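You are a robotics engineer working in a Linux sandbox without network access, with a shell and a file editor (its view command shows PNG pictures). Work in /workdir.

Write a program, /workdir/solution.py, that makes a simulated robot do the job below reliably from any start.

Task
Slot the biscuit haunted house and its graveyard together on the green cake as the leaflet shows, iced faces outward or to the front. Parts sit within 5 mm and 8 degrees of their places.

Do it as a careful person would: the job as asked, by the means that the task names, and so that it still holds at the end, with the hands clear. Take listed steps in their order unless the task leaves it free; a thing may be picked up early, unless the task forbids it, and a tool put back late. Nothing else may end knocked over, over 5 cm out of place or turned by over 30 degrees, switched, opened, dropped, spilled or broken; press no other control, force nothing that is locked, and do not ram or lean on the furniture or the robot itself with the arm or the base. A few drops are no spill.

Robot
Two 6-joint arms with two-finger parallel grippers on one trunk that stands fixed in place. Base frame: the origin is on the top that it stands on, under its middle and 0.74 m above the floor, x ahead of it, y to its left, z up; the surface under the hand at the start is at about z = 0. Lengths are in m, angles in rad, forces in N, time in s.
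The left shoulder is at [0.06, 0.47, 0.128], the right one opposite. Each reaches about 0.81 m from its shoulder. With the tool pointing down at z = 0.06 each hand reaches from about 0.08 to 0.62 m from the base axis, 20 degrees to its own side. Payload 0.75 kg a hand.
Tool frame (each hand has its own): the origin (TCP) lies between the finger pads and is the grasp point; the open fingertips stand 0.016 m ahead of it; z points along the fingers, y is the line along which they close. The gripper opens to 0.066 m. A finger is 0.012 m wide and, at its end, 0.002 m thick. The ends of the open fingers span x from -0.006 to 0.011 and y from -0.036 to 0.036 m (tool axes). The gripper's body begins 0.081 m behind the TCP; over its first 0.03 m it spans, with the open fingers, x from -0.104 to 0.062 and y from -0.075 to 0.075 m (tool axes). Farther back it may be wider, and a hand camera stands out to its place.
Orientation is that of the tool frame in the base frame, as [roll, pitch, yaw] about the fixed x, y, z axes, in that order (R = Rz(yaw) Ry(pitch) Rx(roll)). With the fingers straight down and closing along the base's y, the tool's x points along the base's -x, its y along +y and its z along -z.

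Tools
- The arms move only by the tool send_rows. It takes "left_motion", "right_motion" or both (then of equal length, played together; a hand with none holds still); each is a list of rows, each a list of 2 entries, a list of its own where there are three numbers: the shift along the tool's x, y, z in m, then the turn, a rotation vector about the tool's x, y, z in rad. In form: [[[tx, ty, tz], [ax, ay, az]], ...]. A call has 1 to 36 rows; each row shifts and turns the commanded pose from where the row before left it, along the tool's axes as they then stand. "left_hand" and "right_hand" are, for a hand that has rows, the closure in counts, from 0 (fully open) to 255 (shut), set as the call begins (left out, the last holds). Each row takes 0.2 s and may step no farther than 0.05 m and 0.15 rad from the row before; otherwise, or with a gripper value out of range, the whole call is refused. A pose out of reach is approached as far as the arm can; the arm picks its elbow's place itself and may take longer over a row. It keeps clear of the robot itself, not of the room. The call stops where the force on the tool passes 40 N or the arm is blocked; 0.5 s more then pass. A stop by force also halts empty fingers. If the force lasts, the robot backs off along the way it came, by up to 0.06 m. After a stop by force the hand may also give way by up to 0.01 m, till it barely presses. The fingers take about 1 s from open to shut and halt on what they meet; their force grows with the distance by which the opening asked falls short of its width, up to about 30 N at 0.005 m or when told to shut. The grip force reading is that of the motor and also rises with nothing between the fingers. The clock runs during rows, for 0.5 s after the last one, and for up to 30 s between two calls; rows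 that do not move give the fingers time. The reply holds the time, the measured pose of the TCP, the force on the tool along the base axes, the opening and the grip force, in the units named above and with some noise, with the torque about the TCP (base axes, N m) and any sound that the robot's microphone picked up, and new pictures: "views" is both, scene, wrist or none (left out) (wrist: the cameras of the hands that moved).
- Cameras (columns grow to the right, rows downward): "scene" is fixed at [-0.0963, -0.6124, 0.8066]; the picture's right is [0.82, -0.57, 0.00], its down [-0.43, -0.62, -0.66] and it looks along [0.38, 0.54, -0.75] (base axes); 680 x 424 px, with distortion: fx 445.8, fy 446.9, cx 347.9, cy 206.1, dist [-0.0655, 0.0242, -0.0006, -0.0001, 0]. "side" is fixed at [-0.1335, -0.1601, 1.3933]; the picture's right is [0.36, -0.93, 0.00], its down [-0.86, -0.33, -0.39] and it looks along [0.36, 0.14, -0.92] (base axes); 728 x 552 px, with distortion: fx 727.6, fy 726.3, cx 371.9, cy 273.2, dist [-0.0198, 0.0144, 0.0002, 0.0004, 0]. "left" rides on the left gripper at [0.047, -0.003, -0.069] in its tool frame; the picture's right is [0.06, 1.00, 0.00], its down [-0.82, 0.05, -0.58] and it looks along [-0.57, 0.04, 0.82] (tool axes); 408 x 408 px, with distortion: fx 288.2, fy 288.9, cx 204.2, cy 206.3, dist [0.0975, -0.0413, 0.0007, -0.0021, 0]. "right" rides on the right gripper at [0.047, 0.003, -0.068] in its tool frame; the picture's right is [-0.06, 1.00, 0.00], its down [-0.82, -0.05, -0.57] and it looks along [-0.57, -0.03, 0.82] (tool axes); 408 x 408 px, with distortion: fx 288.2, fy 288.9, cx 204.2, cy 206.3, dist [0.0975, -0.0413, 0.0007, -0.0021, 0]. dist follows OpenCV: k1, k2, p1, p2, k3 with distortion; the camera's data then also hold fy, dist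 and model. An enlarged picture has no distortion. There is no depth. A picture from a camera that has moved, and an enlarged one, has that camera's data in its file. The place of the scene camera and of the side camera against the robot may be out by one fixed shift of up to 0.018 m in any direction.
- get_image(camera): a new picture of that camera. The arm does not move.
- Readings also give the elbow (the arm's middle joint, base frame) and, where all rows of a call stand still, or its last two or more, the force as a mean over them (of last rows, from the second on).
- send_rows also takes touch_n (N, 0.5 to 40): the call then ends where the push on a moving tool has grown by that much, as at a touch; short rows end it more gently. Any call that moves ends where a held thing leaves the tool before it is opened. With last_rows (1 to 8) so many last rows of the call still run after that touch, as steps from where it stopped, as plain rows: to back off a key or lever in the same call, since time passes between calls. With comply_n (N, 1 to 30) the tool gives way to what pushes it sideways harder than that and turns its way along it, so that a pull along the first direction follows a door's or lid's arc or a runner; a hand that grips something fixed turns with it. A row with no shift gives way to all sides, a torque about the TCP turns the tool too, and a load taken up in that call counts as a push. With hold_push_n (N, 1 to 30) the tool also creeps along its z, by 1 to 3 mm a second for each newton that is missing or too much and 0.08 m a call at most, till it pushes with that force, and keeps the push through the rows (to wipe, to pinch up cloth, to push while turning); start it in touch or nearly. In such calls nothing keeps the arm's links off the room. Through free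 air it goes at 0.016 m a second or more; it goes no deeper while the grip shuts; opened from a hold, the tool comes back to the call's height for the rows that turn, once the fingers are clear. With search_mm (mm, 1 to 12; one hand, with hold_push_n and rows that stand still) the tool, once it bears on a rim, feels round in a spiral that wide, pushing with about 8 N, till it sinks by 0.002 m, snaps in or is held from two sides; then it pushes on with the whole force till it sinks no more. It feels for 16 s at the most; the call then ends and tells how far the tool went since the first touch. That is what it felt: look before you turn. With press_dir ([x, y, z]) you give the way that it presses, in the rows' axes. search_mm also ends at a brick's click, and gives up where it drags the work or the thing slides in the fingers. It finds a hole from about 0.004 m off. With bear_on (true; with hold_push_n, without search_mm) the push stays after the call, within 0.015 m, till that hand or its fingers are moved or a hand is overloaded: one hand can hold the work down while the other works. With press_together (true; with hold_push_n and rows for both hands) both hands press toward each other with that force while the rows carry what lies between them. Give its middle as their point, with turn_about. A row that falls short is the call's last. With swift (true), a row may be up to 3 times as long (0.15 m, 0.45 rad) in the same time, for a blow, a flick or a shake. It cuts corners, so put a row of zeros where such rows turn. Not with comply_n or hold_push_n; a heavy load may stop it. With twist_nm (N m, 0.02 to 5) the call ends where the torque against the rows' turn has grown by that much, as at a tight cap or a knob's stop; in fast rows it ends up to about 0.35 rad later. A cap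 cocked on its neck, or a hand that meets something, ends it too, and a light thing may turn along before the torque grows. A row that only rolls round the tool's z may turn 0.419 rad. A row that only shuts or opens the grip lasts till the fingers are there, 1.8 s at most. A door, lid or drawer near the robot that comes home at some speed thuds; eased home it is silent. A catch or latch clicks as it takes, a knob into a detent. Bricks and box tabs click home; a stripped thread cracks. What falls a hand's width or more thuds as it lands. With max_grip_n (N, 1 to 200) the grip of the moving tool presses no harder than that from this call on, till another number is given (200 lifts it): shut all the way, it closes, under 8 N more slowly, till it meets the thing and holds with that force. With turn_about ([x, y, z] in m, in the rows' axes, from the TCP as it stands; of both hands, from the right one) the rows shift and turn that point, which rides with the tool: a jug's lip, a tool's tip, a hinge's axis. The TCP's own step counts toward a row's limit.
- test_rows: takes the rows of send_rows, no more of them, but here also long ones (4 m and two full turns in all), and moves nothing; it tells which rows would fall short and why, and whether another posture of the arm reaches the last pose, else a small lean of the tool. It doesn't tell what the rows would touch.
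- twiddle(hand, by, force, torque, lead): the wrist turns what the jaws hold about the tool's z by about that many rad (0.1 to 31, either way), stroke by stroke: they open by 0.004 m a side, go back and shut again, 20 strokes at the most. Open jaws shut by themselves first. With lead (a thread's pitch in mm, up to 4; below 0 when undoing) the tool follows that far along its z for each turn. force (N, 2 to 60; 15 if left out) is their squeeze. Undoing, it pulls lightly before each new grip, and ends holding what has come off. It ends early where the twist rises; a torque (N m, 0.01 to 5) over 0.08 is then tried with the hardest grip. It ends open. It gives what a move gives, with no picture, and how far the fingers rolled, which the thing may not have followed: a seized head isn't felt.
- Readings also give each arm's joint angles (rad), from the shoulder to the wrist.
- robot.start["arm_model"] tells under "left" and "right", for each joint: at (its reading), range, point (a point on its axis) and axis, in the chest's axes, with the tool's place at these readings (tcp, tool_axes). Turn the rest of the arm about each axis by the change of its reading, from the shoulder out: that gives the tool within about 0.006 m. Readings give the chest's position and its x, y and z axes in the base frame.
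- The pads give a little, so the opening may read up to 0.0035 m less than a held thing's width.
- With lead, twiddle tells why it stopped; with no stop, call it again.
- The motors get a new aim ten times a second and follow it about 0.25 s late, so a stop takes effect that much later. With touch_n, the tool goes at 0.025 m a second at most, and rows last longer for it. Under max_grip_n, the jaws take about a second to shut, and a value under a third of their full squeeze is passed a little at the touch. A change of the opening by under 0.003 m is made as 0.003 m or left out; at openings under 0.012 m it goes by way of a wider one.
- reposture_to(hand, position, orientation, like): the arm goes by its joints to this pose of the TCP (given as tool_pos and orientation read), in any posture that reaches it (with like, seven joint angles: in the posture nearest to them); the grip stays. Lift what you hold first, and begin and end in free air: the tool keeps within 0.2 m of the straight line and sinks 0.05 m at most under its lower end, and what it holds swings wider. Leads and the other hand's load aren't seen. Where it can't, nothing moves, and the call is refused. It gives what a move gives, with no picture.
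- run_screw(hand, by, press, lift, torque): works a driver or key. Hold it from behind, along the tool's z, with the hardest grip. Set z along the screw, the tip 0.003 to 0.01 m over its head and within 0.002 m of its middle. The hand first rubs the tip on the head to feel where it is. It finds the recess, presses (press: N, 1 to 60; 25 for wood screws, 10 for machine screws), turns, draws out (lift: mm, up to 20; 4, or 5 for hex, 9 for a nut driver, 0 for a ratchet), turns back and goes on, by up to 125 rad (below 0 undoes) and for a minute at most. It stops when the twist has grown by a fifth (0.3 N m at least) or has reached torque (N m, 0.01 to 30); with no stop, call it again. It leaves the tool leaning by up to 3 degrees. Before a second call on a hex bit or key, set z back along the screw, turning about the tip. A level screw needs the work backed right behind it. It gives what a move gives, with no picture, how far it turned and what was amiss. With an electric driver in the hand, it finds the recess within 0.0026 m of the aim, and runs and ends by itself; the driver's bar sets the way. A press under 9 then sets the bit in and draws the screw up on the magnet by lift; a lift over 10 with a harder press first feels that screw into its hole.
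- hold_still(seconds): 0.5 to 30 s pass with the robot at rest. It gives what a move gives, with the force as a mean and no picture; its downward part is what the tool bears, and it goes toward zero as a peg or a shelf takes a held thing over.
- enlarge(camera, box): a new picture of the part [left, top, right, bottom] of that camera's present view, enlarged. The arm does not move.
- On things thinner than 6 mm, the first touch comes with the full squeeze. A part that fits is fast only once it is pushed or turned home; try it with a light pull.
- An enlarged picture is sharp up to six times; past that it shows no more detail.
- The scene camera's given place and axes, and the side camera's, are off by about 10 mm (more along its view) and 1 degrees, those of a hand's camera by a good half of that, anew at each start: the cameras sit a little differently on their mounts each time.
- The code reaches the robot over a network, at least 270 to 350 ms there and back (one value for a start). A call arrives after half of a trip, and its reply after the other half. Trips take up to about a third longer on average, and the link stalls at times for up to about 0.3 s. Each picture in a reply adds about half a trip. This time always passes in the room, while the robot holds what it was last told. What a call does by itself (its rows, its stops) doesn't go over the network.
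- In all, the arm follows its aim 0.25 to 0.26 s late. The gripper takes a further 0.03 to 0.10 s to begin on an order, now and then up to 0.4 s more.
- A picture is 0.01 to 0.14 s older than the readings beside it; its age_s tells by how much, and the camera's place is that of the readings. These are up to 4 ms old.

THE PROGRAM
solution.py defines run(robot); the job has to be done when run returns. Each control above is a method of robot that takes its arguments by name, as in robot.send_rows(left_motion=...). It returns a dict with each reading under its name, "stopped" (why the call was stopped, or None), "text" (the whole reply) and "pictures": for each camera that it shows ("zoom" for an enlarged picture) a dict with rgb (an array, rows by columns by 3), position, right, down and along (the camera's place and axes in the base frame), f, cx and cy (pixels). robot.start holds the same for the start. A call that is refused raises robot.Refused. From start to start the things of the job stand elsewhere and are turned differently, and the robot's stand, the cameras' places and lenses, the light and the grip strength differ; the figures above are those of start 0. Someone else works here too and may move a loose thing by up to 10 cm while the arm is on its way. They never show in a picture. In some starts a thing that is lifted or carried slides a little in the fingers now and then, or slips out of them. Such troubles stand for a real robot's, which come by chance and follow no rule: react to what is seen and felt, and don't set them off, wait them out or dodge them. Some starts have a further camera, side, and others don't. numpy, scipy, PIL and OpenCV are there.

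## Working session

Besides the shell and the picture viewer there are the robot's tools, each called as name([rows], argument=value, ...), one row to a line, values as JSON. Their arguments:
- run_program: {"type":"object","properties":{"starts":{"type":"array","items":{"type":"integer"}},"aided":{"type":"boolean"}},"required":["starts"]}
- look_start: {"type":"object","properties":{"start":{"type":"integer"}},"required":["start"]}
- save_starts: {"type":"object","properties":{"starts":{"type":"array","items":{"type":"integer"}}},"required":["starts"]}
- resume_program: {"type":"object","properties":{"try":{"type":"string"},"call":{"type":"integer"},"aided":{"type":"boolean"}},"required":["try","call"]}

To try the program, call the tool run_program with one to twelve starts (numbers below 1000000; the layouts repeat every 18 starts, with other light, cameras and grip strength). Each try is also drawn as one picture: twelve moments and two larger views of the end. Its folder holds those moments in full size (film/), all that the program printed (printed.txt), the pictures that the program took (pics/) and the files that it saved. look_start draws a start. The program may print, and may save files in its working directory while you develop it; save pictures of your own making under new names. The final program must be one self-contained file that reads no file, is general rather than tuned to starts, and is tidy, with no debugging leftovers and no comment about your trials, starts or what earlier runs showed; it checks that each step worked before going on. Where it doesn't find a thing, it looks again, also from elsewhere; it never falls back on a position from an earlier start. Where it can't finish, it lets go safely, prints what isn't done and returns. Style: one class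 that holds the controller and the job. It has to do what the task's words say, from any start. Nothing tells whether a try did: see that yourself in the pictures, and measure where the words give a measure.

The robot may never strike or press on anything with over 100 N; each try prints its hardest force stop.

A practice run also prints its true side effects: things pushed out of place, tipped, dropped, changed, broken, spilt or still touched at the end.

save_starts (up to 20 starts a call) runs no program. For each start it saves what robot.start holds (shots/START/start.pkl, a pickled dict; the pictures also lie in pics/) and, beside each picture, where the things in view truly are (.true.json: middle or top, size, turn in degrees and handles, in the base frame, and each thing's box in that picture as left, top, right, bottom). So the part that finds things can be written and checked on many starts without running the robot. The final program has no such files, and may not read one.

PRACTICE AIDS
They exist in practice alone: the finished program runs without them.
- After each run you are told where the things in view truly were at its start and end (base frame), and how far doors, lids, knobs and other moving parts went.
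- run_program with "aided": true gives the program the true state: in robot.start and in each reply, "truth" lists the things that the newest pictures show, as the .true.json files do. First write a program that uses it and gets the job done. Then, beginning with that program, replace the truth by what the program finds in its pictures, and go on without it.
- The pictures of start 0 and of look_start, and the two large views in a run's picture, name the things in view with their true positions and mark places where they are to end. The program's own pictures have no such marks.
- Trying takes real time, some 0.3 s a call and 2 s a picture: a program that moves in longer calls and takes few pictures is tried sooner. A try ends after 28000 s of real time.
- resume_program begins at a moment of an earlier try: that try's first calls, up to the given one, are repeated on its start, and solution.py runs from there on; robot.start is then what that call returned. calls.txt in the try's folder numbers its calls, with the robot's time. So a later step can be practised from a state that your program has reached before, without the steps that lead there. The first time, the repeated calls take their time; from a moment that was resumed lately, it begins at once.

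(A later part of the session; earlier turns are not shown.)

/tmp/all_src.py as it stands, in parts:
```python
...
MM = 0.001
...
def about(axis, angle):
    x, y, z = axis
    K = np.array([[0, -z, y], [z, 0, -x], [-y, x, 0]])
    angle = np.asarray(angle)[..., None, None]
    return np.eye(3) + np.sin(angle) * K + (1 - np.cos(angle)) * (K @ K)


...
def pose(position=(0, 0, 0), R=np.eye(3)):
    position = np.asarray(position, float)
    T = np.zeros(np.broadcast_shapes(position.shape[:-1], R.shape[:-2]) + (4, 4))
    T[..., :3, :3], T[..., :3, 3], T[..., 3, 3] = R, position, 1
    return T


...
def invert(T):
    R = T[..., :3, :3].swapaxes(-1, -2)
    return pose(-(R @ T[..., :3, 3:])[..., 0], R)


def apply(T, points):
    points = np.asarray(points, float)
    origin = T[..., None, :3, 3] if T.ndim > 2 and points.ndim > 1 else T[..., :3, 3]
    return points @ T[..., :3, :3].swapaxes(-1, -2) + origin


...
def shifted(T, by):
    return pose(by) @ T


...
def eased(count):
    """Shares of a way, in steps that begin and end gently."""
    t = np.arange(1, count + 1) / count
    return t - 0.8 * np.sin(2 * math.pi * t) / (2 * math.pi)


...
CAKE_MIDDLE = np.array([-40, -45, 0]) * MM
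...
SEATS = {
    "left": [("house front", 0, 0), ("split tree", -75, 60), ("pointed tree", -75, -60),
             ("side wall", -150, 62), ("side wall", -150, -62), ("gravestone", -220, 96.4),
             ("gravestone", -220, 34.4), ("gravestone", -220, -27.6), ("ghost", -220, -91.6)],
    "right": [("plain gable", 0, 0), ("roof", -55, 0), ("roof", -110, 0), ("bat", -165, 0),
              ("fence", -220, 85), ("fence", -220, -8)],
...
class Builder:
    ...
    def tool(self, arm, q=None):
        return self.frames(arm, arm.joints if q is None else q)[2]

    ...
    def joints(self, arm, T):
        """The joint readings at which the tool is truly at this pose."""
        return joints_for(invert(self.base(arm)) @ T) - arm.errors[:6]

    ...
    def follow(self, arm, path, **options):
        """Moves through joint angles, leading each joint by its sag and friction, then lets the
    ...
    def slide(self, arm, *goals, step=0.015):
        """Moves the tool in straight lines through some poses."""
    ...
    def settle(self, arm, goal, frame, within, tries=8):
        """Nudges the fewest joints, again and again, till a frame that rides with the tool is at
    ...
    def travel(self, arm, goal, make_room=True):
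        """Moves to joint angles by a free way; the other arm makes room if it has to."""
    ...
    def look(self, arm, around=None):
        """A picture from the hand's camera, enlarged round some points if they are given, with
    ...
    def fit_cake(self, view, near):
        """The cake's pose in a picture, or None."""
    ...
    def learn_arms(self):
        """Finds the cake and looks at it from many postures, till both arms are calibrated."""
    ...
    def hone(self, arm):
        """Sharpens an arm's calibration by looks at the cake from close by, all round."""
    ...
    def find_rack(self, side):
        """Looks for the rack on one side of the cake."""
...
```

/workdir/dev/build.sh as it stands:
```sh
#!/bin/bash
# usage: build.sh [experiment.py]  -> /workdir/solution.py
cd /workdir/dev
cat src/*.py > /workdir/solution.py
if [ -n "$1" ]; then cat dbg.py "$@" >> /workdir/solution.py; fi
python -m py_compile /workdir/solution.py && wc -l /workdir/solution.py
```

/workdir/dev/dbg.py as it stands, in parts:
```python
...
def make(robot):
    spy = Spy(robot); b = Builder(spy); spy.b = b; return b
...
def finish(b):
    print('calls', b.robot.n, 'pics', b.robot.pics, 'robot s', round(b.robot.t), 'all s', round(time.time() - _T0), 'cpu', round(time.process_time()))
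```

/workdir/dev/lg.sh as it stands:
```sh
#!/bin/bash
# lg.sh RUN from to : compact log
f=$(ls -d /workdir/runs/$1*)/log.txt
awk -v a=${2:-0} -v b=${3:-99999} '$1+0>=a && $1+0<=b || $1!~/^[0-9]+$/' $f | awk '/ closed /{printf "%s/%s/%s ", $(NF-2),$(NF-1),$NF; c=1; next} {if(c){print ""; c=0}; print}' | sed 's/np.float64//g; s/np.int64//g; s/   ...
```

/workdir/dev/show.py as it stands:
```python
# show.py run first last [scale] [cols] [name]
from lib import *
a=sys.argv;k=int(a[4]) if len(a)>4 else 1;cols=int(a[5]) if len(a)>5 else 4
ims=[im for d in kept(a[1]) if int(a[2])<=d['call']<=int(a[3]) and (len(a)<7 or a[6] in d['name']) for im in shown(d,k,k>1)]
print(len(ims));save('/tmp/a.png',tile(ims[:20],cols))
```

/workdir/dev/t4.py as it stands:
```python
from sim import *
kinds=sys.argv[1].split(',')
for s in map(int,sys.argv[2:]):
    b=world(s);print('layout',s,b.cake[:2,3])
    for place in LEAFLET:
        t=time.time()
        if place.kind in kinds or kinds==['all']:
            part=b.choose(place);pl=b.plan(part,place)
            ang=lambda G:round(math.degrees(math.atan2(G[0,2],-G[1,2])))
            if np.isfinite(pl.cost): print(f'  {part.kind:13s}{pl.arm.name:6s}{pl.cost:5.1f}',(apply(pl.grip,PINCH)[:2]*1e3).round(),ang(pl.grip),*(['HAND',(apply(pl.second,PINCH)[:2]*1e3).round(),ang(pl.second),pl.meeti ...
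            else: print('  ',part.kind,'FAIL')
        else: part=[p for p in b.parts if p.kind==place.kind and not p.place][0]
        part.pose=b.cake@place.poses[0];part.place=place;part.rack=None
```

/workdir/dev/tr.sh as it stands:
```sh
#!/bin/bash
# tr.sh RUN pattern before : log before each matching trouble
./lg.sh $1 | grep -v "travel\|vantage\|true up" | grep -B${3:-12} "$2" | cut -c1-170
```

View /tmp/a.png

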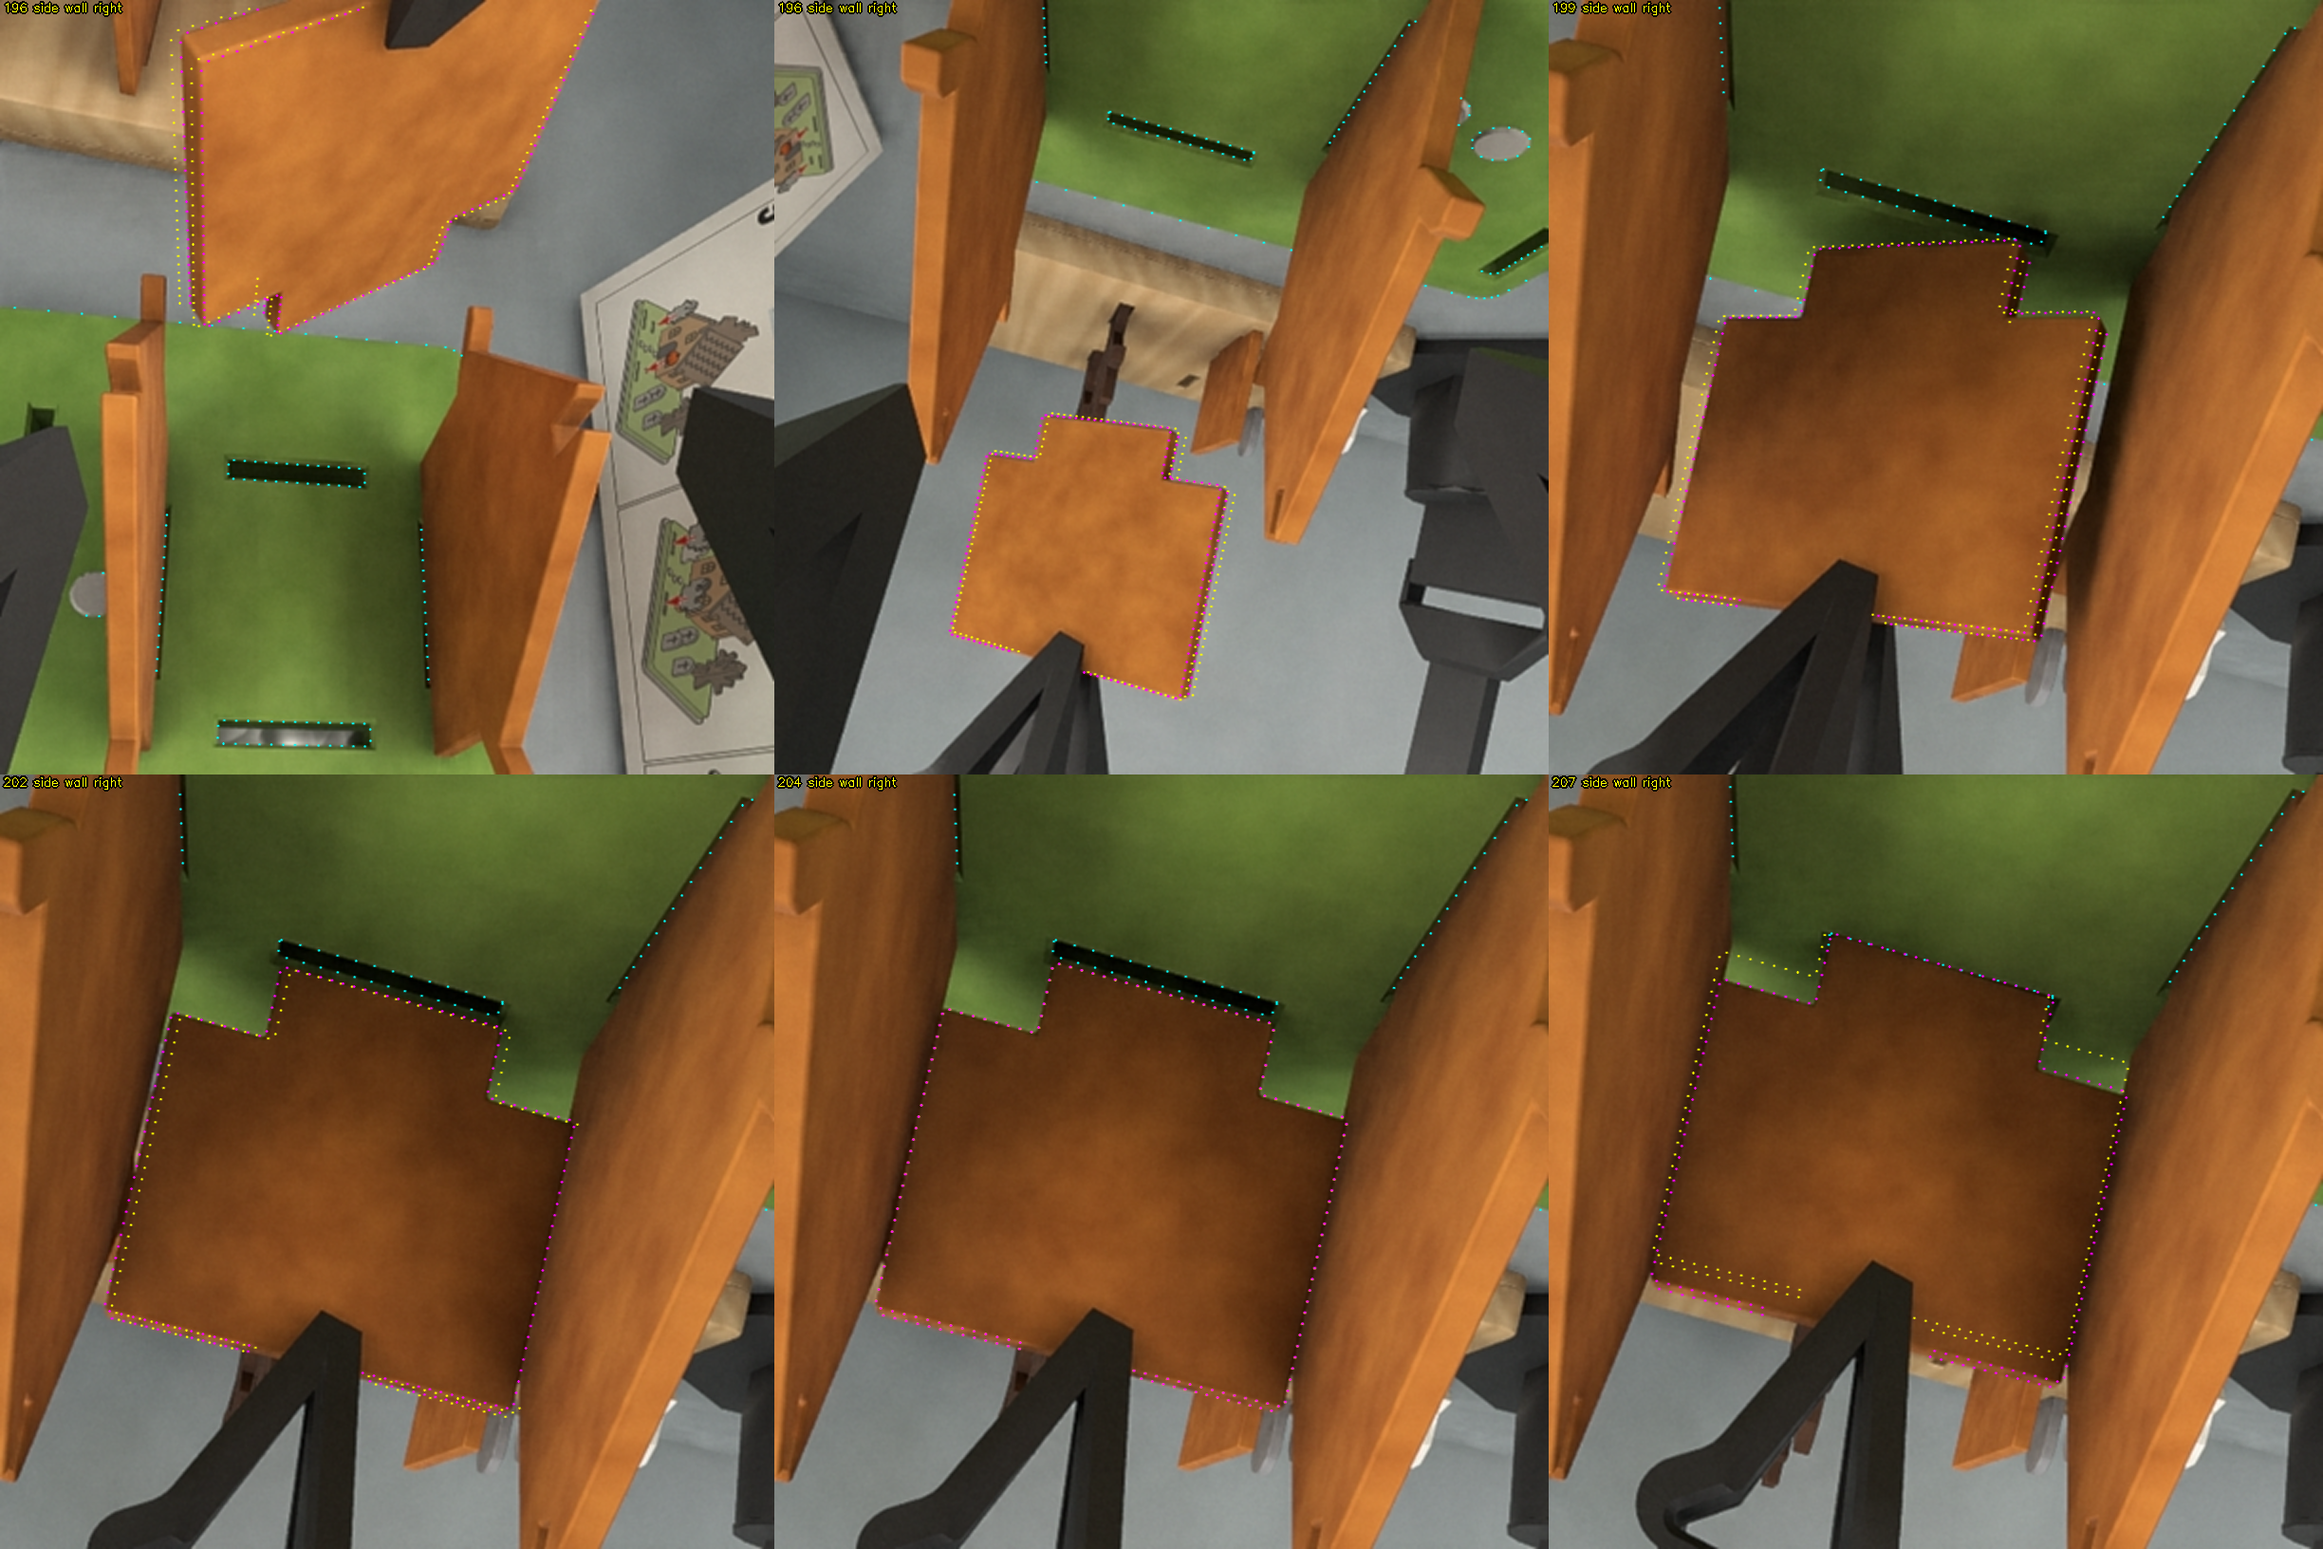

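```bash
cd /workdir/dev; ./tr.sh 039_start31 "TROUBLE bat" 12 | cut -c1-150; echo; ./tr.sh 039_start26 "TROUBLE bat it is not\|TROUBLE split" 13 | cut -c1-150
```

```text
305 settled left 1 [-0.35 0.08 -0.6 0.73 1.05 -1.12]
308 fit side wall [(0.9)] 124 [-0.05 -1.37 -0.32 -1.49 -0.29 0.09]
308 PLACED side wall 0.9 [-0.05 -1.37 -0.32 -1.49 -0.29 0.09]
308 ===== bat
308 plan bat left 0.529 [-2.13 54.32 0. ] [ 0.61 -0.79 0. ]
312 rack right 0.77 169 [ 0.03 -1.06 0. 0. 0. -6.33]
312 fit bat [(0.74)] 75 [ 0.08 0.04 0.52 -0.45 -0.01 -0.01]
312 settled left 0 [-1.95 1.54 -0.97 8.06 -2.08 -3.02]
314 settled left 1 [ 1.25 -0.57 0.38 -0.26 2.5 1.39]
10.6/6.2/3.1 
323 TEXT ['stopped in row 4 (left hand): the held thing left the tool; the commanded pose is now the measured one']
323 stop left stopped in row 4 (left hand): the held thing left the tool; the commanded pose is now the 6.9 4.4
323 TROUBLE bat the left arm stopped: stopped in row 4 (left hand): the held thing left the tool; the commanded pose is now the measured one
323 plan bat left 0.008 [-1.37 55.38 0. ] [ 0.61 -0.79 0. ]
324 stop left stopped in row 14 (left hand): the held thing left the tool; the commanded pose is now the 6.7 4.3
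324 TROUBLE bat the left arm stopped: stopped in row 14 (left hand): the held thing left the tool; the commanded pose is now the measured one
324 plan bat left 0.008 [-1.37 55.38 0. ] [ 0.61 -0.79 0. ]
325 stop left stopped in row 10 (left hand): the held thing left the tool; the commanded pose is now the 6.7 4.4
325 TROUBLE bat the left arm stopped: stopped in row 10 (left hand): the held thing left the tool; the commanded pose is now the measured one

330 fit side wall [(0.83)] 140 [ 0.06 -0.64 -0.35 -0.77 -0.46 0.16]
330 PLACED side wall 0.833 [ 0.06 -0.64 -0.35 -0.77 -0.46 0.16]
330 ===== bat
330 plan bat left 0.578 [-1.74 55.32 0. ] [ 0.64 -0.77 0. ]
334 rack right 0.77 148 [-0.01 -0.95 0. 0. 0. 1.84]
334 fit bat [(0.67), (0.34)] 67 [-0.06 0.02 -0.44 0.42 0.07 0. ]
334 settled left 0 [ 2.4 1.01 2.62 0.42 10.61 -13.31]
337 settled left 2 [ 0.8 -0.58 0.4 0.71 4.53 2.78]
10.5/6.1/3.1 
364 TEXT ['heard: thud']
371 fit house front [(0.8)] 309 [-0.63 -0.19 -0.34 0.21 0.01 0.11]
371 fit plain gable [(0.89)] 252 [ 0.72 -0.2 -0.05 0.29 0.11 -0.19]
371 fit bat [(0.2), (0.19)] 393 [-0.33 -0.03 -1.44 2.61 1.35 0.15]
371 TROUBLE bat it is not to be seen in the fingers
--
478 found [ 0.63 2.23 -0.24 5.98 0.16 0.5 ]
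482 settled left 3 [ 0.13 0.28 0.09 0.33 -1.07 -4.48]
485 fit roof [(0.7), (0.7)] 246 [-0.21 2.39 0.08 1.91 -0.55 -0.37]
485 PLACED roof 0.705 [-0.21 2.39 0.08 1.91 -0.55 -0.37]
485 ===== split tree
485 plan split tree left 1.156 [12.46 68.89 0. ] [ 0.27 -0.96 0. ]
489 rack left 0.84 216 [ 0.6 -0.68 0. 0. 0. -5.55]
489 fit split tree [(0.86)] 94 [-0.09 0.01 -0.05 0.04 0. -0.01]
489 settled left 0 [ 1.03 1.96 -0.94 1.99 19.87 9.76]
490 settled left 0 [-0.13 -0.31 0.3 3.93 3.62 0.34]
10.5/6.5/3.1 
505 TEXT ['stopped in row 4 (left hand): the held thing left the tool; the commanded pose is now the measured one']
505 stop left stopped in row 4 (left hand): the held thing left the tool; the commanded pose is now the 6.1 2.3
505 TROUBLE split tree the left arm stopped: stopped in row 4 (left hand): the held thing left the tool; the commanded pose is now the measured one
505 plan split tree left 0.233 [12.25 69.14 0. ] [ 0.27 -0.96 0. ]
514 fit split tree [(0.69), (0.71)] 381 [ 0.9 -0.28 1.23 0.61 5.61 0.58]
514 grip 2.5 [-0.27 0.64 0.55]
515 settled left 0 [ 1.69 3.31 1.67 -3.62 -3.5 9.75]
517 fit split tree [(0.71), (0.71)] 212 [ 0.21 0.08 -0.13 -0.26 -0.01 0.11]
517 grip 3.6 [-0.19 0.38 0.66]
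524 settled left 7 [ 0.2 -0.65 -0.04 -1.56 1.51 0.94]
526 fit split tree [(0.72)] 192 [ 0.65 0.03 1.05 0.05 -0.13 0.02]
526 grip 2.8 [-0.16 0.43 0.68]
526 found [-0.2 6.46 -0.28 -0.46 -0.48 4.55]
527 TEXT ['stopped in row 1 (left hand): the held thing left the tool; the commanded pose is now the measured one']
527 stop left stopped in row 1 (left hand): the held thing left the tool; the commanded pose is now the 6.1 2.2
527 TROUBLE split tree the left arm stopped: stopped in row 1 (left hand): the held thing left the tool; the commanded pose is now the measured one
528 plan split tree left 0.267 [13.11 71.77 -0.16] [ 0.36 -0.93 -0.01]
534 fit split tree [(0.78)] 371 [-0.06 -0.59 0.61 -0.42 -0.75 0.1 ]
534 grip 3.0 [-0.75 -0. 0.79]
535 settled left 0 [-0.58 -1.89 0.37 -0.87 0.83 -4.72]
537 fit split tree [(0.82)] 218 [-0.27 0.04 -0.26 0.02 0.02 0.03]
537 grip 3.1 [-0.71 0.02 0.81]
540 settled left 3 [-0.05 0.35 0.38 -2.64 -0.59 -1.73]
541 TEXT ['stopped in row 9 (left hand): the held thing left the tool; the commanded pose is now the measured one']
541 stop left stopped in row 9 (left hand): the held thing left the tool; the commanded pose is now the 6.1 2.5
541 TROUBLE split tree the left arm stopped: stopped in row 9 (left hand): the held thing left the tool; the commanded pose is now the measured one
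```

```bash
cd /workdir/dev; ./lg.sh 039_start26 330 372 | cut -c1-150; sed -n '356,372p' ../runs/039_start26/calls.txt | cut -c1-200; ls ../runs/039_start26 ../runs/039_start26/film; python show.py 039_start26 330 372 1 4
```

```text
330 true up right 0.91 64 [ 0.64 -0.25 0.2 -0.13 -0.38 0.17]
330 fit side wall [(0.83)] 140 [ 0.06 -0.64 -0.35 -0.77 -0.46 0.16]
330 PLACED side wall 0.833 [ 0.06 -0.64 -0.35 -0.77 -0.46 0.16]
330 ===== bat
330 plan bat left 0.578 [-1.74 55.32 0. ] [ 0.64 -0.77 0. ]
331 travel left 3 [ 209.72 -162.09 118. ]
334 rack right 0.77 148 [-0.01 -0.95 0. 0. 0. 1.84]
334 fit bat [(0.67), (0.34)] 67 [-0.06 0.02 -0.44 0.42 0.07 0. ]
334 settled left 0 [ 2.4 1.01 2.62 0.42 10.61 -13.31]
337 settled left 2 [ 0.8 -0.58 0.4 0.71 4.53 2.78]
10.5/6.1/3.1 
363 travel left 4 [372.94 195.34 250.27]
364 TEXT ['heard: thud']
365 vantage right 8.128 0.222 13 77
365 vantage right 9.438 0.25 44 112
365 travel right 2 [424.22 63.53 284.56]
368 travel right 2 [370.15 54.35 216.41]
371 true up right 0.77 171 [ 0.06 -0.03 0.27 0.34 0.42 -0.16]
371 true up right 0.97 24 [ 0.13 -0.05 -0.14 -0.14 0. -0.04]
371 fit house front [(0.8)] 309 [-0.63 -0.19 -0.34 0.21 0.01 0.11]
371 fit plain gable [(0.89)] 252 [ 0.72 -0.2 -0.05 0.29 0.11 -0.19]
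371 fit bat [(0.2), (0.19)] 393 [-0.33 -0.03 -1.44 2.61 1.35 0.15]
371 TROUBLE bat it is not to be seen in the fingers
371 TROUBLE bat lost
371 TROUBLE bat lost
371 FAILED bat
371 ===== roof
371 choose [[8.6, 8.7], [0.7, 0.6]]
371 plan roof right 8.556 handover [-3.19 87.51 0. ] [ 0.41 -0.91 0. ]
372 travel right 3 [ 321.89 -157.45 143.84]
356 1026.8 s send_rows
357 1028.4 s send_rows
358 1029.9 s send_rows
359 1030.9 s send_rows
360 1032.2 s send_rows
361 1033.4 s send_rows
362 1036.3 s send_rows
363 1038.8 s send_rows
364 1048.0 s send_rows
365 1049.6 s send_rows
366 1058.2 s send_rows
367 1063.4 s send_rows
368 1063.8 s enlarge
369 1072.0 s send_rows
370 1073.5 s send_rows
371 1073.8 s get_image
372 1079.7 s send_rows
../runs/039_start26:
calls.txt
film
film.png
keep.pkl
log.txt
pics
printed.txt
solution.py

../runs/039_start26/film:
00_0s.png
01_56s.png
02_106s.png
03_171s.png
04_264s.png
05_379s.png
06_472s.png
07_662s.png
08_918s.png
09_1134s.png
10_1326s.png
11_1508s.png
9
```

View /tmp/a.png

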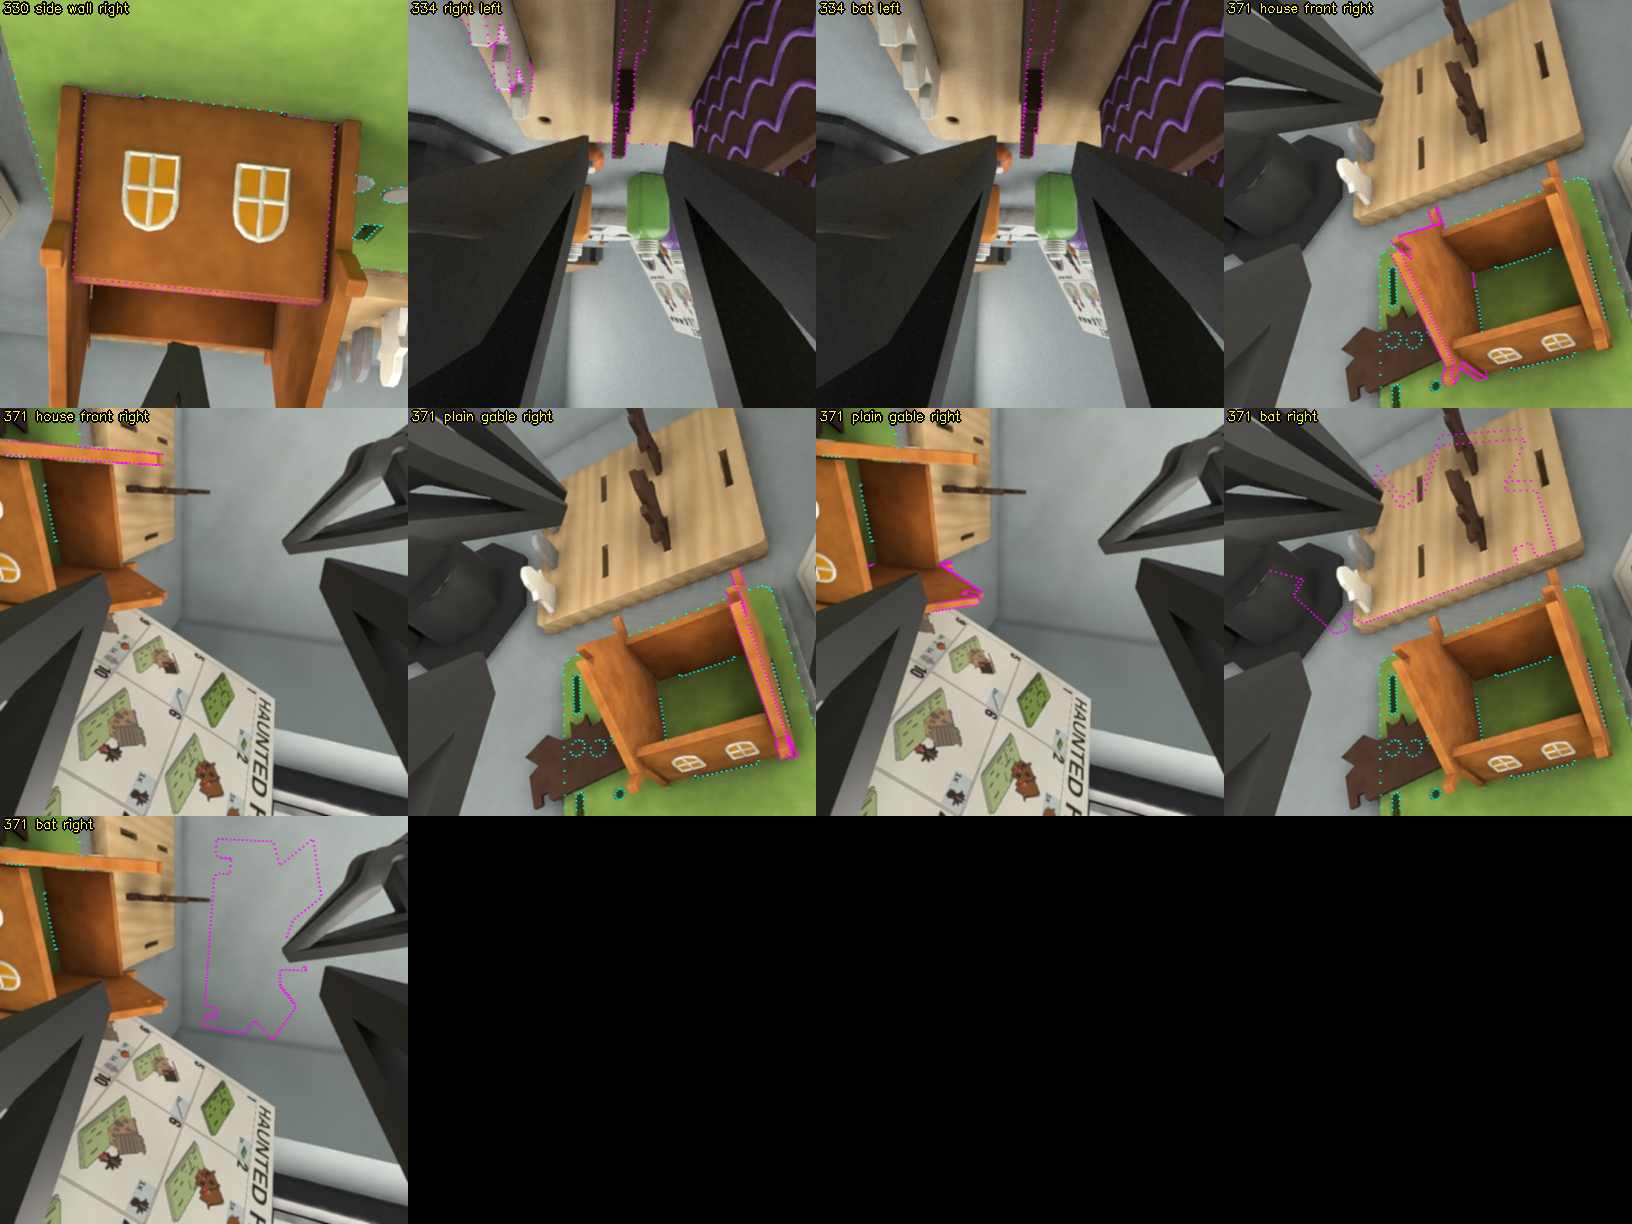

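```bash
cd /workdir/dev; ./tr.sh 039_start28 "TROUBLE roof it has" 13 | cut -c1-150; echo; ./tr.sh 039_start21 "TROUBLE fence it\|did not close" 12 | cut -c1-150; echo;  ./tr.sh 039_start19 "TROUBLE grave" 9 | cut -c1-150
```

```text
302 PLACED bat 0.97 [ 0.36 -0.42 0.18 -0.1 -0.09 0.01]
302 ===== roof
302 choose [[3.0, 3.2], [1.1, 1.0]]
302 plan roof right 3.377 [ 0.55 73.28 0. ] [-0.65 -0.76 0. ]
306 rack right 0.87 328 [-0.22 -0.83 0. 0. 0. -0.81]
306 fit roof [(0.86)] 112 [ 0.06 0.21 0.01 -0.03 0.02 0.01]
306 settled right 0 [ 1.16 0.72 -1.41 -0.43 18.5 0.33]
307 settled right 0 [ 0.8 0.06 0.54 -2.38 8.87 -3.88]
10.7/5.9/2.0 10.7/5.9/2.6 
327 fit house front [(0.63), (0.63)] 305 [ 0.06 0.21 -0.32 -0.01 0.08 -0.01]
327 fit plain gable [(0.68), (0.68)] 322 [ 0.22 0. 0.05 -0.23 -0.06 -0.04]
327 fit roof [(0.85)] 313 [ 1.36 -0.15 0.21 -1.12 -0.21 0.38]
327 grip 1.9 [-0.17 -1.12 0.38]
327 TROUBLE roof it has shifted in the fingers

637 found [-1.11 7.31 -0.82 1.4 -4.24 6.76]
638 settled left 0 [ 0.78 -0.13 -0.28 -0.85 -0.34 2.19]
641 fit gravestone [(0.89)] 61 [-0.35 0.16 -0.01 0.16 0.26 -0.3 ]
641 PLACED gravestone 0.892 [-0.35 0.16 -0.01 0.16 0.26 -0.3 ]
641 ===== gravestone
641 TROUBLE gravestone no grip takes it there
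641 TROUBLE gravestone no grip takes it there
641 plan gravestone left 12.241 handover [ 9.04 49.62 0. ] [-0.68 -0.73 0. ]
644 rack left 0.72 83 [0.15 4.31 0. 0. 0. 3.13]
644 fit gravestone [(0.86)] 50 [ 1.02 -0.04 0.3 -0.24 0.3 -0.09]
644 settled left 0 [ 0.08 -0.25 0.74 13.49 -2.7 -5.07]
651 settled left 6 [ 0.3 -1.32 0.43 -2.67 3.64 7.23]
731 TROUBLE gravestone the fingers did not close on it
--
752 fit fence [(0.73)] 207 [ 0.14 0.6 2.93 0.41 0.69 -0.79]
752 grip 1.2 [ 0.62 0.4 -0.79]
753 settled left 0 [ 0.84 -0.38 -0.29 0.1 3.29 -2.05]
755 fit fence [(0.89)] 109 [ 0.74 0.08 0.37 -0.06 -0.13 0.16]
755 grip 2.6 [ 0.71 0.35 -0.63]
758 settled left 3 [-0.27 -0.29 0.32 -8.91 -0.53 -1.61]
760 fit fence [(0.28), (0.87)] 85 [-0.41 -0.03 -4.13 -0.09 -4.84 0.12]
760 grip 2.0 [ 0.65 0.31 -0.48]
760 found [ 0.68 12.31 -0.64 0.1 4.86 89.39]
762 settled left 1 [ 0.77 0.72 -1. -0.23 2.39 6.44]
765 fit fence [(0.18), (0.39)] 116 [-1.42 3.57 0.03 4.53 0.09 3.1 ]
765 PLACED fence 0.392 [-1.42 3.57 0.03 4.53 0.09 3.1 ]
765 TROUBLE fence it does not sit right
765 plan fence left 0.498 [-2.81 29.5 0. ] [ 0.18 -0.98 0. ]
769 fit fence [(0.4), (0.5)] 110 [-1.82 -0.12 0.87 -6.46 0.74 0.21]
772 settled left 3 [ 0.79 0.31 -0.28 12.53 -4.68 2.9 ]
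774 settled left 1 [-1.06 0.37 -0.21 -2.33 -2.63 3.43]
10.5/6.0/2.9 
787 fit fence [(0.28), (0.67)] 187 [ 1.23 0.61 -2.34 0.07 -14.04 -1.08]
787 grip 3.0 [ 0.62 0.2 -1.06]
787 TROUBLE fence it has shifted in the fingers

597 settled left 1 [ 0.72 0.29 1.14 -0.79 -2.89 4.94]
599 fit gravestone [(0.51), (0.51)] 79 [ 1.48 -0.01 -0.88 0.15 -0.94 -0.04]
599 grip 2.9 [-0.42 -0.42 0.38]
601 fit gravestone [(0.57), (0.57)] 78 [ 1.08 -0.11 0.43 0.46 -1.74 -0.18]
601 grip 3.1 [-0.53 0.03 0.19]
603 settled left 2 [-0.39 -0.34 -0.4 0.54 1.92 -6.74]
605 fit gravestone [(0.4), (0.53)] 61 [-0.33 -0.06 -3.9 0.06 -1.36 -0.05]
605 grip 3.1 [-0.59 0.09 0.15]
605 found [ 0.72 13.73 0.27 0.63 -0.09 25.33]
605 TROUBLE gravestone it does not go in
606 plan gravestone left 0.012 [-4.5 43.09 -0.59] [ 0.49 -0.87 -0. ]
613 fit gravestone [(0.56), (0.57)] 147 [-1.01 0.91 -0.03 0.96 0.14 0.18]
613 grip 2.9 [0.32 1.05 0.33]
614 settled left 0 [-0.75 1.39 0.2 1.97 1.97 -2.99]
616 fit gravestone [(0.56), (0.56)] 76 [ 0.23 -0.08 0.2 0.43 0.61 -0.13]
616 grip 2.9 [0.25 1.48 0.18]
619 settled left 3 [ 0.06 -0.82 -0.34 5.58 -2.25 1.96]
621 fit gravestone [(0.5), (0.5)] 55 [-0.01 -0.02 -0.04 -0.07 -0.28 -0.05]
621 TROUBLE gravestone it is not to be seen in the fingers
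--
629 fit gravestone [(0.63), (0.62)] 139 [-0.47 0.19 -0.06 -0. -2.29 -0.06]
629 grip 2.9 [0.44 1.47 0.18]
630 settled left 0 [ 1.26 -0.86 -0.74 0.96 1.04 -0.15]
632 fit gravestone [(0.57), (0.57)] 75 [-0.41 -0.06 0.06 0.32 0.19 -0.1 ]
632 grip 3.2 [0.38 1.8 0.07]
636 settled left 4 [-0.43 -1.01 0.26 -1.89 4.42 1.63]
638 fit gravestone [(0.52), (0.51)] 61 [-0.05 -0.03 -2.18 -0.03 -0.98 -0.01]
638 grip 2.8 [0.28 1.77 0.09]
638 found [ 1.45 13.22 -0.34 0.63 0.92 27.48]
638 TROUBLE gravestone it does not go in
```

```bash
cd /workdir/dev; grep -h "PLACED" ../runs/039_*/log.txt | sed 's/  */ /g' | cut -d' ' -f3- | sort | tr -d '[]' | awk '{n=NF; printf "%s %.2f: %.1f %.1f %.1f %.1f %.1f %.1f | ", $1,$(n-6),$(n-5),$(n-4),$(n-3),$(n-2),$(n-1),$n; if(NR%4==0) print ""}'; time python t4.py gravestone,ghost,fence 3
```

```text
bat 0.92: 0.3 -0.6 -0.8 0.1 0.2 -0.0 | bat 0.92: -0.3 -0.7 -0.2 -0.0 -0.1 -0.0 | bat 0.93: -0.2 0.2 -0.4 0.2 -0.4 0.0 | bat 0.97: 0.4 -0.4 0.2 -0.1 -0.1 0.0 | 
fence 0.39: -1.4 3.6 0.0 4.5 0.1 3.1 | gravestone 0.82: -0.2 -0.3 0.2 0.8 0.4 1.0 | gravestone 0.89: -0.3 0.2 -0.0 0.2 0.3 -0.3 | gravestone 0.93: -0.2 0.0 -0.3 -0.6 -0.1 -0.2 | 
gravestone 0.94: -0.6 -0.1 -0.1 -0.1 0.0 0.1 | gravestone 0.95: -0.7 0.5 -0.4 0.7 0.2 -0.6 | house 0.91: 0.1 0.3 0.0 -0.0 0.5 -0.1 | house 0.91: -0.1 0.3 0.2 0.0 0.1 -0.2 | 
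house 0.93: 0.2 0.6 0.3 -0.3 -0.1 0.0 | house 0.95: 0.1 0.4 0.2 0.0 -0.0 -0.1 | house 0.95: 0.3 0.5 0.3 -0.2 0.1 0.0 | house 0.95: 0.3 0.4 0.2 -0.1 -0.0 0.0 | 
plain 0.93: -0.6 0.2 -0.1 -0.2 0.2 0.1 | plain 0.94: 0.1 0.4 0.2 0.0 -0.1 -0.0 | plain 0.94: -0.1 -0.3 -0.2 -0.8 0.3 -0.2 | plain 0.95: 0.4 -0.2 -0.2 -0.4 0.2 -0.1 | 
plain 0.96: 0.1 0.2 0.1 -0.2 -0.1 0.1 | plain 0.98: -0.2 -0.0 -0.1 -0.3 -0.0 -0.0 | pointed 0.85: -0.5 -0.7 -0.1 -0.7 0.1 -0.3 | pointed 0.89: 0.2 -0.5 -0.1 -0.7 -0.3 0.1 | 
pointed 0.91: -0.2 -1.7 -0.0 -0.5 0.0 -0.1 | roof 0.70: -0.2 2.4 0.1 1.9 -0.6 -0.4 | roof 0.80: 1.1 0.4 -0.0 -0.7 0.4 -0.9 | roof 0.88: 1.4 1.9 0.3 -0.6 0.1 0.1 | 
roof 0.93: 1.3 1.0 0.1 -0.6 0.2 0.1 | roof 0.97: -0.7 -0.2 0.2 0.1 -0.1 0.0 | roof 0.97: -0.2 1.0 -0.1 -0.1 0.2 0.0 | roof 0.97: 1.2 2.6 0.4 -0.6 0.8 0.3 | 
roof 0.99: 0.2 1.1 0.2 -0.3 -0.8 -0.2 | side 0.77: 0.2 -0.1 -0.5 0.5 -0.1 0.1 | side 0.80: -0.1 0.6 0.2 -2.4 0.3 0.2 | side 0.83: 0.1 -0.6 -0.3 -0.8 -0.5 0.2 | 
side 0.84: -0.3 -0.9 -0.2 -1.3 -0.3 0.1 | side 0.84: 0.1 -0.6 -0.2 -1.3 -0.4 0.1 | side 0.84: -0.1 -0.3 0.3 0.2 0.3 0.1 | side 0.86: -0.3 -0.4 0.1 0.5 -0.2 -0.2 | 
side 0.90: -0.1 -1.4 -0.3 -1.5 -0.3 0.1 | side 0.90: 0.3 -0.1 0.6 -0.7 -0.2 0.2 | side 0.91: 0.2 0.1 0.4 -1.2 -0.0 0.0 | side 0.92: 0.4 0.2 0.6 -1.1 -0.5 0.1 | 
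side 0.93: -0.2 -1.1 -0.3 -1.5 0.7 -0.2 | split 0.82: 0.3 -0.6 -0.1 -1.7 -0.0 0.2 | split 0.90: 0.4 -0.6 -0.1 -1.0 0.1 0.1 | split 0.93: 0.6 -0.1 -0.0 -0.4 -0.2 -0.1 | 
layout 3 [0.34 0.07]
  gravestone   left    3.7 [-3. 53.] 5 4.9s
  gravestone   left    7.3 [ 6. 29.] -49 HAND [-8. 48.] 18 [0.17 0.01 0.07] 3.1s
  gravestone   left   10.8 [10. 39.] -37 HAND [-11.  47.] 29 [0.2  0.04 0.08] 0.6s
   ghost FAIL
  fence        left    1.6 [ 1. 36.] 50 2.1s
  fence        right   0.7 [-1. 30.] -23 0.3s
real	0m12.198s
user	0m15.505s
sys	0m0.710s
```

```bash
cd /workdir/dev; cat > x9.py <<'EOF'
def run(robot):
    b = make(robot); D=[]
    try:
        b.learn_arms()
        for side in SEATS: b.find_rack(side)
        b.hone(b.left)
        arm=b.left
        def shot(tag):
            q0=arm.joints.copy(); v=b.look(arm); fit=b.fit_cake(v,b.cake)
            if fit: D.append(dict(tag=tag,q0=q0,q=arm.joints.copy(),aim=arm.aim.copy(),tool=b.tool(arm),true=b.cake@invert(fit.pose)@b.tool(arm)))
        for n,R in enumerate((about(Z,-1.6)@about(Y,math.pi), about(Y,math.pi), about(Z,-.7)@about(Y,2.5))):
            T=pose(apply(b.cake,CAKE_MIDDLE)+.12*Z-R[:,2]*(1,1,0)*.05,R)
            b.travel(arm,b.joints(arm,T)); shot((n,'start'))
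            for j in range(5):
                for s in (1,-1,-1,1):
                    q=arm.joints; b.follow(arm,[q+np.eye(6)[j]*s*.025*t for t in eased(4)]); shot((n,j,s))
            for dz in (-10,-10,20,-30,30):
                G=shifted(b.tool(arm),dz*MM*Z); b.slide(arm,G,step=3*MM if abs(dz)<15 else .015); shot((n,'z',dz)); D[-1]['goal']=G
            S=[]
            for k in range(14):
                b.slide(arm,shifted(T,2*MM*Z+b.random.normal(0,1*MM,3)),step=6*MM)
                b.settle(arm,T,pose(.07*Z),(.4,.4,.9,10,8,8))
                q0,a0=arm.joints.copy(),arm.aim.copy(); dz=(3,10)[k%2]
                G=shifted(T,-dz*MM*Z); b.slide(arm,G,step=3*MM)
                S.append((dz,q0,a0,b.joints(arm,G),arm.joints.copy(),apply(b.tool(arm,q0),.07*Z)-apply(T,.07*Z),apply(b.tool(arm),.07*Z)-apply(G,.07*Z)))
                b.slide(arm,shifted(T,8*MM*Z))
            D.append(dict(tag=(n,'strokes'),S=S))
    except Exception: traceback.print_exc(file=_LOG); print(traceback.format_exc()[-600:])
    pickle.dump(D,open('play.pkl','wb'))
    finish(b)
EOF
./build.sh x9.py
```

```text
1692 /workdir/solution.py
```

run_program(starts=[20,26])

```text
start 20: the program ran to its end; ended at 1089 s after 525 calls; force stops 0; side effects: none; picture: runs/040_start20/film.png
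truly, at the start (base frame, m): gingerbread house front middle [0.415, 0.509, 0.078], turned -95.0 degrees; gingerbread side wall middle [0.271, 0.585, 0.047], turned -95.0 degrees; gingerbread side wall middle [0.26, 0.461, 0.047], turned -95.0 degrees; split tree biscuit middle [0.346, 0.576, 0.057], turned -95.0 degrees; pointed tree biscuit middle [0.335, 0.457, 0.055], turned -95.0 degrees; ghost biscuit middle [0.188, 0.438, 0.041], turned -95.0 degrees; gravestone biscuit middle [0.205, 0.625, 0.035], turned -95.0 degrees; gravestone biscuit middle [0.199, 0.563, 0.035], turned -95.0 degrees; gravestone biscuit middle [0.194, 0.501, 0.035], turned -95.0 degrees; plain gingerbread gable middle [0.341, -0.196, 0.078], turned -87.0 degrees; bat biscuit middle [0.176, -0.204, 0.041], turned -87.0 degrees; roof biscuit middle [0.231, -0.201, 0.053], turned -87.0 degrees; roof biscuit middle [0.286, -0.199, 0.053], turned -87.0 degrees; sugar pumpkin middle [0.552, -0.148, 0.023], turned 56.0 degrees; fence biscuit middle [0.118, -0.121, 0.032], turned -87.0 degrees; fence biscuit middle [0.122, -0.214, 0.032], turned -87.0 degrees
truly, at the end (base frame, m): gingerbread house front middle [0.415, 0.509, 0.078], turned -95.0 degrees; gingerbread side wall middle [0.271, 0.585, 0.047], turned -95.0 degrees; gingerbread side wall middle [0.26, 0.461, 0.047], turned -95.0 degrees; split tree biscuit middle [0.346, 0.576, 0.057], turned -95.0 degrees; pointed tree biscuit middle [0.335, 0.457, 0.055], turned -95.0 degrees; ghost biscuit middle [0.188, 0.438, 0.041], turned -95.0 degrees; gravestone biscuit middle [0.205, 0.625, 0.035], turned -95.0 degrees; gravestone biscuit middle [0.199, 0.563, 0.035], turned -95.0 degrees; gravestone biscuit middle [0.194, 0.501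, 0.035], turned -95.0 degrees; plain gingerbread gable middle [0.341, -0.196, 0.078], turned -87.0 degrees; bat biscuit middle [0.176, -0.204, 0.041], turned -87.0 degrees; roof biscuit middle [0.231, -0.201, 0.053], turned -87.0 degrees; roof biscuit middle [0.286, -0.199, 0.053], turned -87.0 degrees; sugar pumpkin middle [0.552, -0.148, 0.023], turned 56.0 degrees; fence biscuit middle [0.118, -0.121, 0.032], turned -87.0 degrees; fence biscuit middle [0.122, -0.214, 0.032], turned -87.0 degrees
calls 525 pics 105 robot s 505 all s 516 cpu 13

start 26: the program ran to its end; ended at 1033 s after 505 calls; force stops 0; side effects: none; picture: runs/040_start26/film.png
truly, at the start (base frame, m): gingerbread house front middle [0.442, 0.475, 0.078], turned -93.0 degrees; gingerbread side wall middle [0.295, 0.544, 0.047], turned -93.0 degrees; gingerbread side wall middle [0.289, 0.42, 0.047], turned -93.0 degrees; split tree biscuit middle [0.37, 0.538, 0.057], turned -93.0 degrees; pointed tree biscuit middle [0.364, 0.418, 0.055], turned -93.0 degrees; ghost biscuit middle [0.218, 0.393, 0.041], turned -93.0 degrees; gravestone biscuit middle [0.227, 0.581, 0.035], turned -93.0 degrees; gravestone biscuit middle [0.224, 0.519, 0.035], turned -93.0 degrees; gravestone biscuit middle [0.221, 0.457, 0.035], turned -93.0 degrees; plain gingerbread gable middle [0.382, -0.164, 0.078], turned -76.0 degrees; bat biscuit middle [0.222, -0.205, 0.041], turned -76.0 degrees; roof biscuit middle [0.275, -0.192, 0.053], turned -76.0 degrees; roof biscuit middle [0.329, -0.178, 0.053], turned -76.0 degrees; sugar pumpkin middle [0.241, -0.376, 0.018], turned 147.0 degrees; fence biscuit middle [0.148, -0.137, 0.032], turned -76.0 degrees; fence biscuit middle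 [0.171, -0.227, 0.032], turned -76.0 degrees
truly, at the end (base frame, m): gingerbread house front middle [0.442, 0.475, 0.078], turned -93.0 degrees; gingerbread side wall middle [0.295, 0.544, 0.047], turned -93.0 degrees; gingerbread side wall middle [0.289, 0.42, 0.047], turned -93.0 degrees; split tree biscuit middle [0.37, 0.538, 0.057], turned -93.0 degrees; pointed tree biscuit middle [0.364, 0.418, 0.055], turned -93.0 degrees; ghost biscuit middle [0.218, 0.393, 0.041], turned -93.0 degrees; gravestone biscuit middle [0.227, 0.581, 0.035], turned -93.0 degrees; gravestone biscuit middle [0.224, 0.519, 0.035], turned -93.0 degrees; gravestone biscuit middle [0.221, 0.457, 0.035], turned -93.0 degrees; plain gingerbread gable middle [0.382, -0.164, 0.078], turned -76.0 degrees; bat biscuit middle [0.222, -0.205, 0.041], turned -76.0 degrees; roof biscuit middle [0.275, -0.192, 0.053], turned -76.0 degrees; roof biscuit middle [0.329, -0.178, 0.053], turned -76.0 degrees; sugar pumpkin middle [0.241, -0.376, 0.018], turned 147.0 degrees; fence biscuit middle [0.148, -0.137, 0.032], turned -76.0 degrees; fence biscuit middle [0.171, -0.227, 0.032], turned -76.0 degrees
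calls 505 pics 104 robot s 477 all s 487 cpu 12
```

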